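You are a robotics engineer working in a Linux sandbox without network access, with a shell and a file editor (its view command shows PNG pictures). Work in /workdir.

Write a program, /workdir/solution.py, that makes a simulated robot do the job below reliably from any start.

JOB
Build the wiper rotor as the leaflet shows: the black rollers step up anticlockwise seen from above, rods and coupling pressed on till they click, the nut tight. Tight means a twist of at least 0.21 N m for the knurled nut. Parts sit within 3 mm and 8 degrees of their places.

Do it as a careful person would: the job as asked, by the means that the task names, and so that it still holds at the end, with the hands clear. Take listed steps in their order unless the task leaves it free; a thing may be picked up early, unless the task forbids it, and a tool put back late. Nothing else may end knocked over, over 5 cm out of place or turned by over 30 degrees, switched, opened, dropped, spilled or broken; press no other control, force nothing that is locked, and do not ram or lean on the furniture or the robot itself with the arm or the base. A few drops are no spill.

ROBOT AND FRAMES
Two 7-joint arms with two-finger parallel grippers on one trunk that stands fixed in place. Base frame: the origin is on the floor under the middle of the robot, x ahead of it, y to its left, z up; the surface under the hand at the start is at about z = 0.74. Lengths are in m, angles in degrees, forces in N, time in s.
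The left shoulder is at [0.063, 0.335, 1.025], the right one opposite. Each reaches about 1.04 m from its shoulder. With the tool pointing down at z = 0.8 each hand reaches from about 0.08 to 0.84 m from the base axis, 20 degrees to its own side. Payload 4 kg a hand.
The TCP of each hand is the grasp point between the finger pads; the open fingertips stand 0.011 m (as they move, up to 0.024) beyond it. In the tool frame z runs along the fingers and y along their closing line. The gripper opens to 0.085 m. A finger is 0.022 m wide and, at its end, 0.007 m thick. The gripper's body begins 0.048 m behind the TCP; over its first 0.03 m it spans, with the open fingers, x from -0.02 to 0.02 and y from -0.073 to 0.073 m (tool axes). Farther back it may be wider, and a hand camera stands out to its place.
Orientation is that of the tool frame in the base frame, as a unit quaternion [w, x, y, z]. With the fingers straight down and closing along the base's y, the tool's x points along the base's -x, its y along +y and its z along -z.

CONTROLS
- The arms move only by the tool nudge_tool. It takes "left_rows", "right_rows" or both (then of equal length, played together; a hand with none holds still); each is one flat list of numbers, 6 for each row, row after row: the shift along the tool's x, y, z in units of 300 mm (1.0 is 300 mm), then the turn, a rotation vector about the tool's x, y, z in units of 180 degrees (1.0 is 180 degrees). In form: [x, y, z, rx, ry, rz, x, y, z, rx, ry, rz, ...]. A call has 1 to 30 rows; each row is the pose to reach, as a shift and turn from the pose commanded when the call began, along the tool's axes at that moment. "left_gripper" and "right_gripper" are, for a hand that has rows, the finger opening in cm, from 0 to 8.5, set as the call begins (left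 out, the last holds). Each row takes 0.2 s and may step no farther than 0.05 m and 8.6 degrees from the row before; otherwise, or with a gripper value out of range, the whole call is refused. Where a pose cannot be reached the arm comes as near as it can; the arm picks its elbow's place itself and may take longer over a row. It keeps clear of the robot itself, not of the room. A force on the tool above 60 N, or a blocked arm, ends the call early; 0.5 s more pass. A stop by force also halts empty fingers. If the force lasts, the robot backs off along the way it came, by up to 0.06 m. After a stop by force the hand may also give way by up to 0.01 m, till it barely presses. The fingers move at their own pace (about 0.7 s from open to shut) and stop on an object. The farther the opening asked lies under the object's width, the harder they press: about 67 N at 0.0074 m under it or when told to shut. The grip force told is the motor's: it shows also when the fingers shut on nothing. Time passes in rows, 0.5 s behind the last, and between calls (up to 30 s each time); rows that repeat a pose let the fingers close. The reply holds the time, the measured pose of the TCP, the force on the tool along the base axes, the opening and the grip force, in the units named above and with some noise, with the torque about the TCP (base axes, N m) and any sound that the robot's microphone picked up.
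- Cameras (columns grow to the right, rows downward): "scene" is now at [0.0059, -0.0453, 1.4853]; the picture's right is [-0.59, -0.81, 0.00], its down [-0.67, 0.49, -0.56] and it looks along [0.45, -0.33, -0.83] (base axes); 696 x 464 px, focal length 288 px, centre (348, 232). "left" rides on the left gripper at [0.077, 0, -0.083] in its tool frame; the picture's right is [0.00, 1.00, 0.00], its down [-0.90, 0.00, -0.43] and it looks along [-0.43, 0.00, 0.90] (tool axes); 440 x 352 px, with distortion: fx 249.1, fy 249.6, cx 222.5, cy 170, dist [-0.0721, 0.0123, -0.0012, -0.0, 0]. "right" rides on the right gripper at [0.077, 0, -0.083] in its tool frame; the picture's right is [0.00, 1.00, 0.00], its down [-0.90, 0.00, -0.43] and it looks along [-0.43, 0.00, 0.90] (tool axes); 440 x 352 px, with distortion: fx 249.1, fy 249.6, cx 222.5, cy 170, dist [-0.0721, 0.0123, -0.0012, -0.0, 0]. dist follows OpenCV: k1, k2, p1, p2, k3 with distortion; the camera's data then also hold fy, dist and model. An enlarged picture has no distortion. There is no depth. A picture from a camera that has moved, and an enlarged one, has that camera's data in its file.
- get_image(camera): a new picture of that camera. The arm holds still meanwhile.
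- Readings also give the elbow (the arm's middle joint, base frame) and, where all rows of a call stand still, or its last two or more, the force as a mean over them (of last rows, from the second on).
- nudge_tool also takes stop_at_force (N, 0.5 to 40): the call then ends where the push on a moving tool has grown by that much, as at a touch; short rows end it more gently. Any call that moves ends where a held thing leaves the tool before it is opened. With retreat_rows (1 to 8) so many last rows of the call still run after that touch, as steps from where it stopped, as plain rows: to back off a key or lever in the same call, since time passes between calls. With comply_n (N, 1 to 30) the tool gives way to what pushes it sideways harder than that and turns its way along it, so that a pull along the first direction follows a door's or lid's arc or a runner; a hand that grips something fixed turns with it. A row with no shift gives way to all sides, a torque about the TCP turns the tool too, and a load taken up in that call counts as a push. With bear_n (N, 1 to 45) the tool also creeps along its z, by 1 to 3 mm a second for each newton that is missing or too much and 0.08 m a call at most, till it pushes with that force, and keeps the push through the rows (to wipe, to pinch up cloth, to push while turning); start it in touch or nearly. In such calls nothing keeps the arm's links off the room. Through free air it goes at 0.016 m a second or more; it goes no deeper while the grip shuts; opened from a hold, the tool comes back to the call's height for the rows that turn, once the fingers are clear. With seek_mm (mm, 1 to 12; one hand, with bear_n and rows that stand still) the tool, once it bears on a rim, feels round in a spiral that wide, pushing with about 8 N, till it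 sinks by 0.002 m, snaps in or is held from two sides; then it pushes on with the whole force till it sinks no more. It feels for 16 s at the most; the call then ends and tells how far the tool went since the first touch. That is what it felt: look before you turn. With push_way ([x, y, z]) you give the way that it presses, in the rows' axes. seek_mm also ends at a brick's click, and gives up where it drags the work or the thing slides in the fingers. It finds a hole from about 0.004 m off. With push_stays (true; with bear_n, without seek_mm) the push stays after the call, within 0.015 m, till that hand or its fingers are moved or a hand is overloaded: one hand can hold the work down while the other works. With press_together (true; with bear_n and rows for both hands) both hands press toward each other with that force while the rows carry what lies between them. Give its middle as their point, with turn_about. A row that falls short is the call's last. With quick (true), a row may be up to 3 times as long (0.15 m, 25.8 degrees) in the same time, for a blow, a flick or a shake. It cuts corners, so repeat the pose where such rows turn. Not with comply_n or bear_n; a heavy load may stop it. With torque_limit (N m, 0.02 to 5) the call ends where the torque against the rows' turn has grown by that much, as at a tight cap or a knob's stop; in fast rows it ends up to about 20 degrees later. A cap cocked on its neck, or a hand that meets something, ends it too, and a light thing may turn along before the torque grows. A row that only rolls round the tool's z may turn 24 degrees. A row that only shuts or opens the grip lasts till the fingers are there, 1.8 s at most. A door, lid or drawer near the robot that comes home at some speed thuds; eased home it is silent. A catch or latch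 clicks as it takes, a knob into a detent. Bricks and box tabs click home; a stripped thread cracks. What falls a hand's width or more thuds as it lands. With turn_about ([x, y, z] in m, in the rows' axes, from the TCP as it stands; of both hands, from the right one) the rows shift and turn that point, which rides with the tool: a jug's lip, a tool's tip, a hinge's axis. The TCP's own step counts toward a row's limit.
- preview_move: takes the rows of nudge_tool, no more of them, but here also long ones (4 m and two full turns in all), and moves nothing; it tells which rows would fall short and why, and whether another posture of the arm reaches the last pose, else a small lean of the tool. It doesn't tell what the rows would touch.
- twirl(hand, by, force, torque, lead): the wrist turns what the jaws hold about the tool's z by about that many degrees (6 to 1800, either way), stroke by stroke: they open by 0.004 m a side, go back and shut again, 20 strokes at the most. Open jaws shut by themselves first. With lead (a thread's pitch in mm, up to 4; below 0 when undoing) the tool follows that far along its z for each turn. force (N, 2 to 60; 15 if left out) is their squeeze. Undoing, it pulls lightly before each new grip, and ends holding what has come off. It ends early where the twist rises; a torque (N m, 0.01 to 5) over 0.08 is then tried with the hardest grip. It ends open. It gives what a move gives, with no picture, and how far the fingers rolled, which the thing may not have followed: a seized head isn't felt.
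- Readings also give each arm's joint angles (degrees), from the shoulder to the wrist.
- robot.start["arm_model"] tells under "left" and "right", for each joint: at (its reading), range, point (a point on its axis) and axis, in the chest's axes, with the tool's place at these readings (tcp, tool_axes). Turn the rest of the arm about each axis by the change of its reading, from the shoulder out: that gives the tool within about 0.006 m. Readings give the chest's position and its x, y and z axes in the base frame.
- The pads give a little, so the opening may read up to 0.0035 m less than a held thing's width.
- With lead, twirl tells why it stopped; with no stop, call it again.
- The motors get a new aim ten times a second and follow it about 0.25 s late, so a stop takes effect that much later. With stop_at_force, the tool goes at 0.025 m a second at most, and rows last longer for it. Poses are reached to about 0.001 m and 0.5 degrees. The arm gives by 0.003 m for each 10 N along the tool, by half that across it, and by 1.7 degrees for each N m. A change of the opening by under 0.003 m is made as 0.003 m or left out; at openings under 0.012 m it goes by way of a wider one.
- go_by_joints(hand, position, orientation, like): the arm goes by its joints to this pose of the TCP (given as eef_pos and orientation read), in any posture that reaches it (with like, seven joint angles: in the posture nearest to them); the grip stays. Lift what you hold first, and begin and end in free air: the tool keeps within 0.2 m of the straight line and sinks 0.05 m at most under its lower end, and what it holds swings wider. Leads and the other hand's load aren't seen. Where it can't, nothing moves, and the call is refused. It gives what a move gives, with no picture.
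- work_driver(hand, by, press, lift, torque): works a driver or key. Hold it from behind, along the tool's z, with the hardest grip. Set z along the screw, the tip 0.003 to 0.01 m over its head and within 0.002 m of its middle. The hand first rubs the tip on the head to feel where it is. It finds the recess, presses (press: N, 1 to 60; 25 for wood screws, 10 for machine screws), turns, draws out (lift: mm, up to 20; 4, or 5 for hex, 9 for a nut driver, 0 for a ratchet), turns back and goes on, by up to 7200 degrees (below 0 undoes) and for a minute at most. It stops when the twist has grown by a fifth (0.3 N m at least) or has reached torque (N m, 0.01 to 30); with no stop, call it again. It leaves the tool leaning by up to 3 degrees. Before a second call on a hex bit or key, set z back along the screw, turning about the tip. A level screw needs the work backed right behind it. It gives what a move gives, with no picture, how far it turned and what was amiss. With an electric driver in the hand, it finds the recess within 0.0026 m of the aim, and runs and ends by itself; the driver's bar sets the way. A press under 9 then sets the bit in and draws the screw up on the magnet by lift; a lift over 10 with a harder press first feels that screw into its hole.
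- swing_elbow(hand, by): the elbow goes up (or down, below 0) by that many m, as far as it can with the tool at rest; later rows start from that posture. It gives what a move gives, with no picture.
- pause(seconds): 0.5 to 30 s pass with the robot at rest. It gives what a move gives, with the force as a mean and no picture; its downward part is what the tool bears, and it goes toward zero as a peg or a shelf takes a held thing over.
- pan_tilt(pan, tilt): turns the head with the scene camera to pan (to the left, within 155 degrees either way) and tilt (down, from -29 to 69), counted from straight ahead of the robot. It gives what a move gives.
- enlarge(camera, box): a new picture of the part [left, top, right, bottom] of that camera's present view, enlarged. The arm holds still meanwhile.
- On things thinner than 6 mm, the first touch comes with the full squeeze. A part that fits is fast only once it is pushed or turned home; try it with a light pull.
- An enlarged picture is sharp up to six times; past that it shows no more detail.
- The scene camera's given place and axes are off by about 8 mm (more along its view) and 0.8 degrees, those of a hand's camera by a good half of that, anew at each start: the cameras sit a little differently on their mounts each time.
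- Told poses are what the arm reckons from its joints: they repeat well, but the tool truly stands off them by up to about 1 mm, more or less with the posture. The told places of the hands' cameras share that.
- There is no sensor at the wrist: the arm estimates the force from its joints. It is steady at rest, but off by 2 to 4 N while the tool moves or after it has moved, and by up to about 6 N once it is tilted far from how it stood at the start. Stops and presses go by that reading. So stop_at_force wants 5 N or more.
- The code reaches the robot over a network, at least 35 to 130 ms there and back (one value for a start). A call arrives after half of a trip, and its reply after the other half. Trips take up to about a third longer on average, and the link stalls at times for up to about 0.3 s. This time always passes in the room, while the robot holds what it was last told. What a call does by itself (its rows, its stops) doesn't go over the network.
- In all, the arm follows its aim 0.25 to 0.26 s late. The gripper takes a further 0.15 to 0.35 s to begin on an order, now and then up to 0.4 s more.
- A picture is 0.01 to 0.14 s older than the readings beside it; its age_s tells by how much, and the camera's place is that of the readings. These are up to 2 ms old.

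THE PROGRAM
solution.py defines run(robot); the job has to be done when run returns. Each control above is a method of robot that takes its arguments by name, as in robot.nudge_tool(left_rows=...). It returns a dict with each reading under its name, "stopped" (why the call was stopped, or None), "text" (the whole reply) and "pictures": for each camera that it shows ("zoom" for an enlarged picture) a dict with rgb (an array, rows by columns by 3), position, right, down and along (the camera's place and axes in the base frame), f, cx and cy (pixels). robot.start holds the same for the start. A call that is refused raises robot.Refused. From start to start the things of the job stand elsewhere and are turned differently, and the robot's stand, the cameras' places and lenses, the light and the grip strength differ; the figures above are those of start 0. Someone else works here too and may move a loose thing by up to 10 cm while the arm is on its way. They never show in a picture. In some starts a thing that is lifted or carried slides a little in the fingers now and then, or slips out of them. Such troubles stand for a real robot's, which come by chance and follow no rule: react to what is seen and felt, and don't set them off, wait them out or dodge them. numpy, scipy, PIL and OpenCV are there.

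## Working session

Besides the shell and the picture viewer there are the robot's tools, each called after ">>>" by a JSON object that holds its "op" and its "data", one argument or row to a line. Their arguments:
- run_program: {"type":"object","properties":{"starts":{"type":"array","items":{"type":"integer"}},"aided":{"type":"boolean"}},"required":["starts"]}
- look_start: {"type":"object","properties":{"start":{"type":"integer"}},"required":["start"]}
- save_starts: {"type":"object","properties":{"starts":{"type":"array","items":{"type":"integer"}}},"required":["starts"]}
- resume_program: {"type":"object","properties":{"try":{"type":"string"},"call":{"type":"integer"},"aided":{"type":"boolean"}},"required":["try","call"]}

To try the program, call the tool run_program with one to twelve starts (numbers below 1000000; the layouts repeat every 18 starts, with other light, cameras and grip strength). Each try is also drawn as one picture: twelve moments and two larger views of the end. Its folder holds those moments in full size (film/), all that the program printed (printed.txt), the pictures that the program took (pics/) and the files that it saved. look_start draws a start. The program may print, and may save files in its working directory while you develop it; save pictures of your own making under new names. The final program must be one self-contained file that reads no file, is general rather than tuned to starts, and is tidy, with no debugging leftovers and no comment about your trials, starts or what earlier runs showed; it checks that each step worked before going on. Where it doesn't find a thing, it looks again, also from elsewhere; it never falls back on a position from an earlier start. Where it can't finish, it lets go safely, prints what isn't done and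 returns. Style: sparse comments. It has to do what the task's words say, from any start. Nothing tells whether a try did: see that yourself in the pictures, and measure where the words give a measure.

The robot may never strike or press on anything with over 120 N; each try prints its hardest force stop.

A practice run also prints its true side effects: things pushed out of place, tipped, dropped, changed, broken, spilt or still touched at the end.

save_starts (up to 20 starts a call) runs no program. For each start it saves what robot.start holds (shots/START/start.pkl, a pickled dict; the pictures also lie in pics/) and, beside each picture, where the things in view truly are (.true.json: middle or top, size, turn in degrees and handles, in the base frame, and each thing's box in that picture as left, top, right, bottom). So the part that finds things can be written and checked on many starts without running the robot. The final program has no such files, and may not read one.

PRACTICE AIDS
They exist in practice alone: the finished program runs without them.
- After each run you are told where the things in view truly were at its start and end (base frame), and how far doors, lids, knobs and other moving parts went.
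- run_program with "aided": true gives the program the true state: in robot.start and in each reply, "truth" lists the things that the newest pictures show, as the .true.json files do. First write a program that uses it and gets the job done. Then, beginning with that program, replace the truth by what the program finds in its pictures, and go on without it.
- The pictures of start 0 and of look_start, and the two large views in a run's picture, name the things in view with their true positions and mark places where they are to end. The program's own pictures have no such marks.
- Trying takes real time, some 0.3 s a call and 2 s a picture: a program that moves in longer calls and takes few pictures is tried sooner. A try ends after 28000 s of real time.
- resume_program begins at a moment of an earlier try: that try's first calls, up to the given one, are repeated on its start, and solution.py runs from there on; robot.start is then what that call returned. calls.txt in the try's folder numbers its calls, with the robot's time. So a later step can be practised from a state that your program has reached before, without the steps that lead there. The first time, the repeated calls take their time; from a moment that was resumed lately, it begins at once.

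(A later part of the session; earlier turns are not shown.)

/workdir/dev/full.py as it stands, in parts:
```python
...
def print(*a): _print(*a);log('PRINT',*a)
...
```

View /workdir/end048.png

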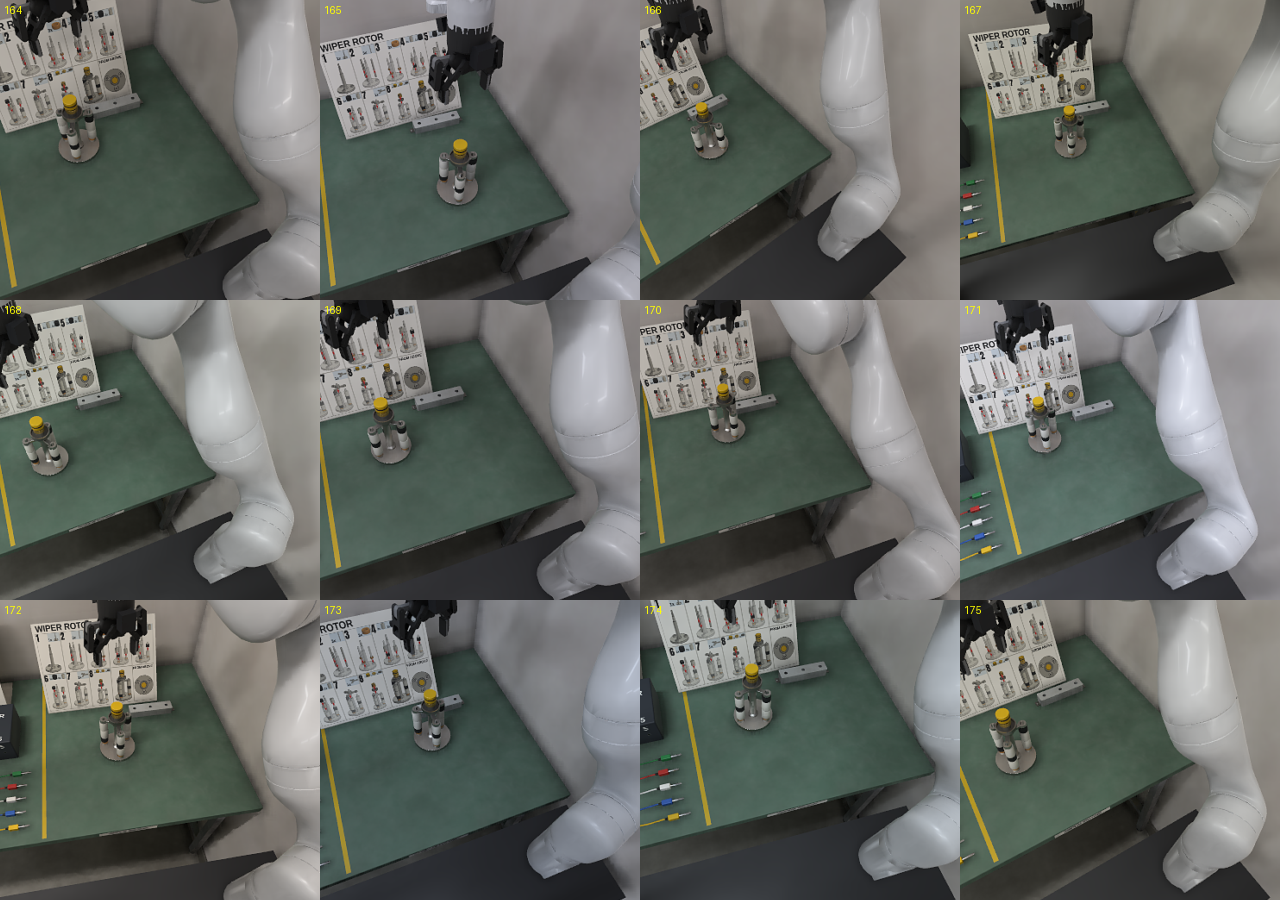

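View /workdir/zoom048.png

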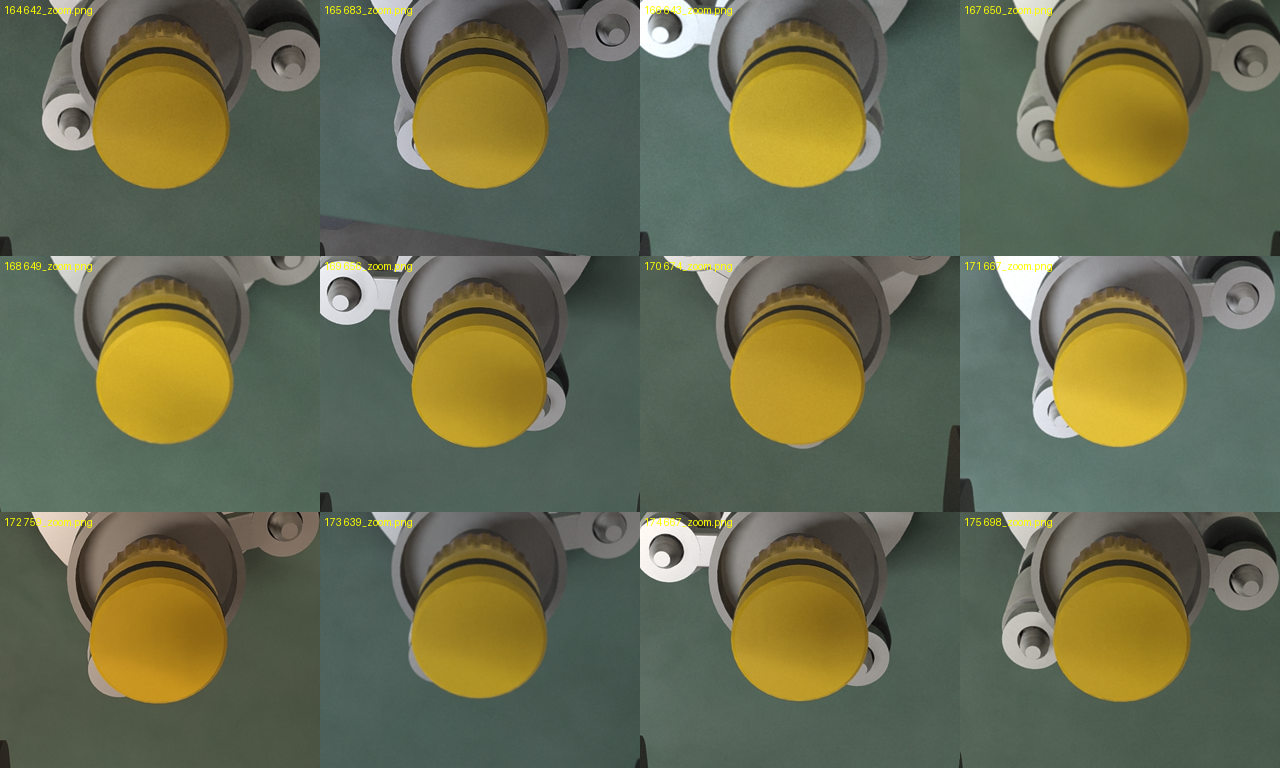

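```bash
cd /workdir && cat dev/nut.py | head -40; for v in src_035 src_037 src_038 src_046; do diff <(sed -n '/def tighten/,/def withdraw/p' $v/f_job.py) <(sed -n '/def tighten/,/def withdraw/p' src/f_job.py) >/dev/null && echo $v same || echo $v differs; done; python dev/nut.py '046_*'; python dev/nut.py '038_*'; python dev/nut.py '037_*'; cmp solution.py runs/048_start164/solution.py && echo identical
```

```text
import glob,re,sys,numpy as np
for d in sorted(glob.glob('/workdir/runs/'+sys.argv[1])):
    L=[l for l in open(d+'/log.txt') if l.startswith('  spin')]
    if not L: continue
    v=np.array([[float(x) for x in re.search(r'spin (\S+) wound (\S+) tq (\S+) F \[\s*\S+\s+\S+\s+(\S+?)\s*\]',l).groups()] for l in L])
    step=np.diff(np.r_[0,v[:,1]]);idle=np.median(v[step>20,2])
    print(d[14:],'idle %.2f'%idle,'w',int(v[-1,1]),'| tq',' '.join('%.2f'%x for x in v[-9:,2]-idle),'| spin',' '.join('%.0f'%x for x in v[-7:,0]),'| F',' '.join('%.0f'%x for x in v[-3:,3]),[l[9:].strip() for l in open(d+'/log.txt') if l.startswith('  stroke')][0].replace('np.float64',''))
src_035 differs
src_037 same
src_038 same
src_046 same
046_start122 idle -0.14 w 2190 | tq 0.04 0.08 0.02 -0.06 0.05 0.23 0.39 0.71 0.47 | spin 0 0 0 -0 0 2 7 | F 13 11 12 (0, (278.92864135582374), 120)
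046_start153 idle -0.03 w 2230 | tq -0.07 0.08 0.18 0.18 0.29 0.32 0.19 0.15 0.42 | spin 0 -0 -0 0 -0 -0 4 | F 3 3 4 (0, (260.2234121419295), 120)
046_start159 idle 0.10 w 2220 | tq -0.09 0.08 0.05 0.06 0.26 0.42 0.32 0.21 0.33 | spin -0 -0 0 0 0 0 -0 | F 9 6 5 (0, (235.51117636304954), 120)
046_start162 idle 0.16 w 2190 | tq 0.08 -0.05 0.05 0.07 -0.03 0.17 0.41 0.60 0.38 | spin -0 0 -0 0 0 1 -0 | F 16 12 12 (0, (227.7686291308105), 120)
046_start163 idle -0.07 w 2210 | tq 0.15 0.06 0.07 -0.02 0.30 0.54 0.20 0.38 0.37 | spin -0 0 0 -0 0 1 -0 | F 7 8 7 (-12, (245.94963419934734), 100)
038_start136 idle 0.05 w 2220 | tq 0.02 0.14 -0.07 0.15 0.34 0.51 0.29 0.09 0.55 | spin -0 -0 -0 0 0 0 1 | F 6 4 4 (0, (264.40488995793373), 120)
038_start137 idle -0.11 w 2200 | tq -0.01 0.01 0.07 0.00 0.03 0.28 0.47 0.31 0.46 | spin 0 0 0 -0 2 8 9 | F 11 10 14 (0, (257.9258750701947), 120)
038_start138 idle 0.11 w 2210 | tq -0.19 -0.12 -0.07 -0.02 0.20 0.30 0.40 0.53 0.50 | spin 0 0 -0 0 0 5 8 | F 9 10 11 (0, (260.88138374015756), 120)
038_start139 idle -0.07 w 2190 | tq -0.05 0.04 0.07 0.06 0.05 0.26 0.48 0.44 0.44 | spin -0 -0 -0 0 0 6 8 | F 12 11 12 (0, (261.18378788961047), 120)
038_start140 idle 0.12 w 2190 | tq -0.02 0.14 -0.05 0.12 -0.08 0.13 0.54 0.40 0.46 | spin 0 0 -0 0 -0 4 3 | F 13 15 13 (0, (278.601558245213), 120)
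038_start141 idle 0.01 w 2220 | tq -0.02 0.02 -0.06 -0.02 0.06 0.32 0.48 0.44 0.28 | spin -0 0 -0 0 2 7 -0 | F 10 10 10 (0, (235.99400015267594), 120)
038_start142 idle -0.23 w 2200 | tq -0.03 0.06 0.00 0.00 0.05 0.34 0.46 0.57 0.37 | spin -0 0 -0 -0 0 9 9 | F 9 10 12 (0, (259.36588500789946), 120)
038_start143 idle 0.00 w 2250 | tq 0.36 0.49 -0.03 -0.04 0.24 0.32 0.18 0.32 0.29 | spin 0 -0 4 2 0 0 6 | F 4 4 3 (0, (261.9129304256966), 120)
038_start144 idle 0.09 w 2220 | tq -0.02 0.15 -0.10 0.07 0.16 0.49 0.33 0.25 0.29 | spin -0 -0 0 0 1 0 0 | F 8 6 3 (0, (227.95220032164244), 120)
038_start145 idle 0.04 w 2210 | tq 0.11 -0.01 0.09 0.10 0.15 0.37 0.25 0.39 0.36 | spin 0 -0 -0 0 0 -0 0 | F 7 8 7 (-12, (245.96310559429116), 100)
038_start146 idle -0.06 w 2190 | tq -0.03 0.19 0.02 0.07 -0.16 0.21 0.61 0.54 0.38 | spin 0 -0 0 0 -0 3 8 | F 9 8 9 (0, (264.89232875489165), 120)
038_start147 idle 0.03 w 2200 | tq -0.09 0.03 -0.07 -0.07 0.26 0.22 0.59 0.35 0.23 | spin 0 0 -0 -0 0 -0 0 | F 13 10 5 (0, (248.5062201033556), 120)
037_start124 idle 0.16 w 2190 | tq 0.04 -0.01 0.05 -0.14 0.08 0.33 0.12 0.31 0.35 | spin 0 0 0 0 3 8 9 | F 7 6 10 (-6, (266.4261888834876), 120)
037_start125 idle -0.03 w 2200 | tq 0.09 0.03 -0.02 0.09 0.00 0.23 0.53 0.58 0.61 | spin 0 -0 0 -0 1 7 8 | F 13 10 13 (0, (261.98194259457904), 120)
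037_start126 idle 0.18 w 2210 | tq -0.06 -0.10 0.02 0.09 0.35 0.44 0.34 -0.08 0.59 | spin -0 0 0 3 0 0 2 | F 11 7 7 (0, (227.80667595525358), 120)
037_start127 idle 0.05 w 2210 | tq -0.02 -0.14 -0.08 -0.05 0.26 0.44 0.55 0.20 0.43 | spin -0 0 0 -0 8 0 7 | F 5 9 3 (-12, (245.9579125662799), 100)
037_start128 idle -0.02 w 2190 | tq -0.02 -0.03 0.04 0.01 0.04 0.25 0.45 0.60 0.56 | spin 0 0 0 0 1 5 7 | F 9 7 10 (0, (264.8344011058789), 120)
037_start129 idle 0.07 w 2210 | tq -0.01 0.03 0.05 0.14 0.28 0.16 0.43 0.40 0.35 | spin -0 0 0 0 0 3 9 | F 10 7 10 (0, (248.46739942874717), 120)
037_start130 idle 0.13 w 2230 | tq 0.07 0.13 0.27 0.10 0.30 0.29 0.27 0.26 0.49 | spin -0 0 0 0 -0 -0 6 | F 3 -0 2 (0, (252.9847050309364), 120)
037_start131 idle 0.03 w 2210 | tq -0.01 -0.06 -0.10 0.00 0.29 0.17 -0.11 0.22 0.59 | spin -0 0 0 0 0 3 8 | F 12 12 14 (0, (264.63037536840204), 120)
037_start132 idle 0.22 w 2210 | tq 0.06 0.00 -0.11 0.12 0.22 0.08 0.45 0.39 0.37 | spin -0 -0 0 0 0 4 7 | F 7 6 8 (0, (274.4689240528773), 120)
037_start133 idle 0.21 w 2190 | tq -0.16 -0.05 -0.04 0.08 0.04 0.07 0.57 0.39 0.61 | spin -0 0 0 -0 0 8 6 | F 11 9 10 (0, (264.6839662469418), 120)
037_start134 idle 0.03 w 2220 | tq -0.07 -0.10 -0.03 0.18 0.45 0.30 0.25 0.19 0.49 | spin -0 0 0 7 0 0 0 | F 7 7 5 (0, (258.7980169156135), 120)
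037_start135 idle 0.11 w 2190 | tq 0.07 0.02 0.05 0.00 0.07 0.14 0.34 0.53 0.52 | spin -0 -0 0 -0 -0 6 0 | F 12 11 15 (0, (260.20217440685155), 120)
identical
```

```bash
cd /workdir && python - <<'E'
import glob, os, json
from PIL import Image, ImageDraw
import numpy as np
for s in (172,175):
    d=f'runs/048_start{s}'
    p=sorted(glob.glob(d+'/pics/*_zoom.png'), key=lambda x:int(os.path.basename(x).split('_')[0]))
    z=[]
    for f in p:
        j=json.load(open(f[:-4]+'.json')); z.append(j['position'][2])
    hi=[i for i in range(len(p)) if z[i]>1.17]
    groups=[]
    for i in hi:
        if groups and i-groups[-1][-1]<=1: groups[-1].append(i)
        else: groups.append([i])
    print(s,[(os.path.basename(p[g[0]]),len(g)) for g in groups])
    rows=[g for g in groups[1:] if len(g)>=6]
    M=Image.new('RGB',(6*220,176*len(rows)))
    for r,g in enumerate(rows):
        idx=[g[0]-1]+list(range(g[-1]+1,g[-1]+6))
        for c,i in enumerate(idx):
            im=Image.open(p[i]).convert('RGB').resize((220,176)); ImageDraw.Draw(im).text((3,3),f'{s} '+os.path.basename(p[i])[:3]+(' before' if c==0 else ''),fill='yellow'); M.paste(im,(c*220,r*176))
    M.save(f'slip{s}.png')
a,b=Image.open('slip172.png'),Image.open('slip175.png')
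M=Image.new('RGB',(a.width,a.height+b.height)); M.paste(a,(0,0)); M.paste(b,(0,a.height)); M.save('slips048.png')
E
```

```text
172 [('005_zoom.png', 6), ('360_zoom.png', 18), ('473_zoom.png', 18)]
175 [('005_zoom.png', 6), ('037_zoom.png', 6), ('085_zoom.png', 18)]
```

View /workdir/slips048.png

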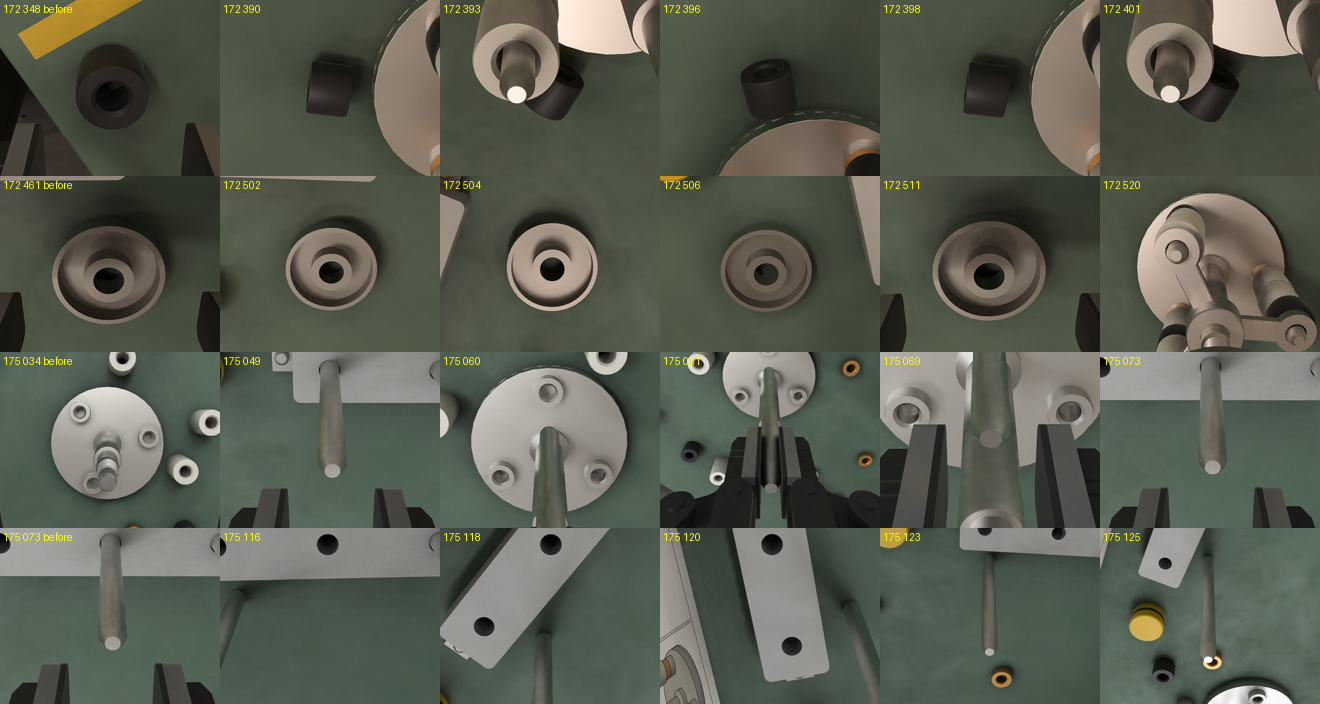

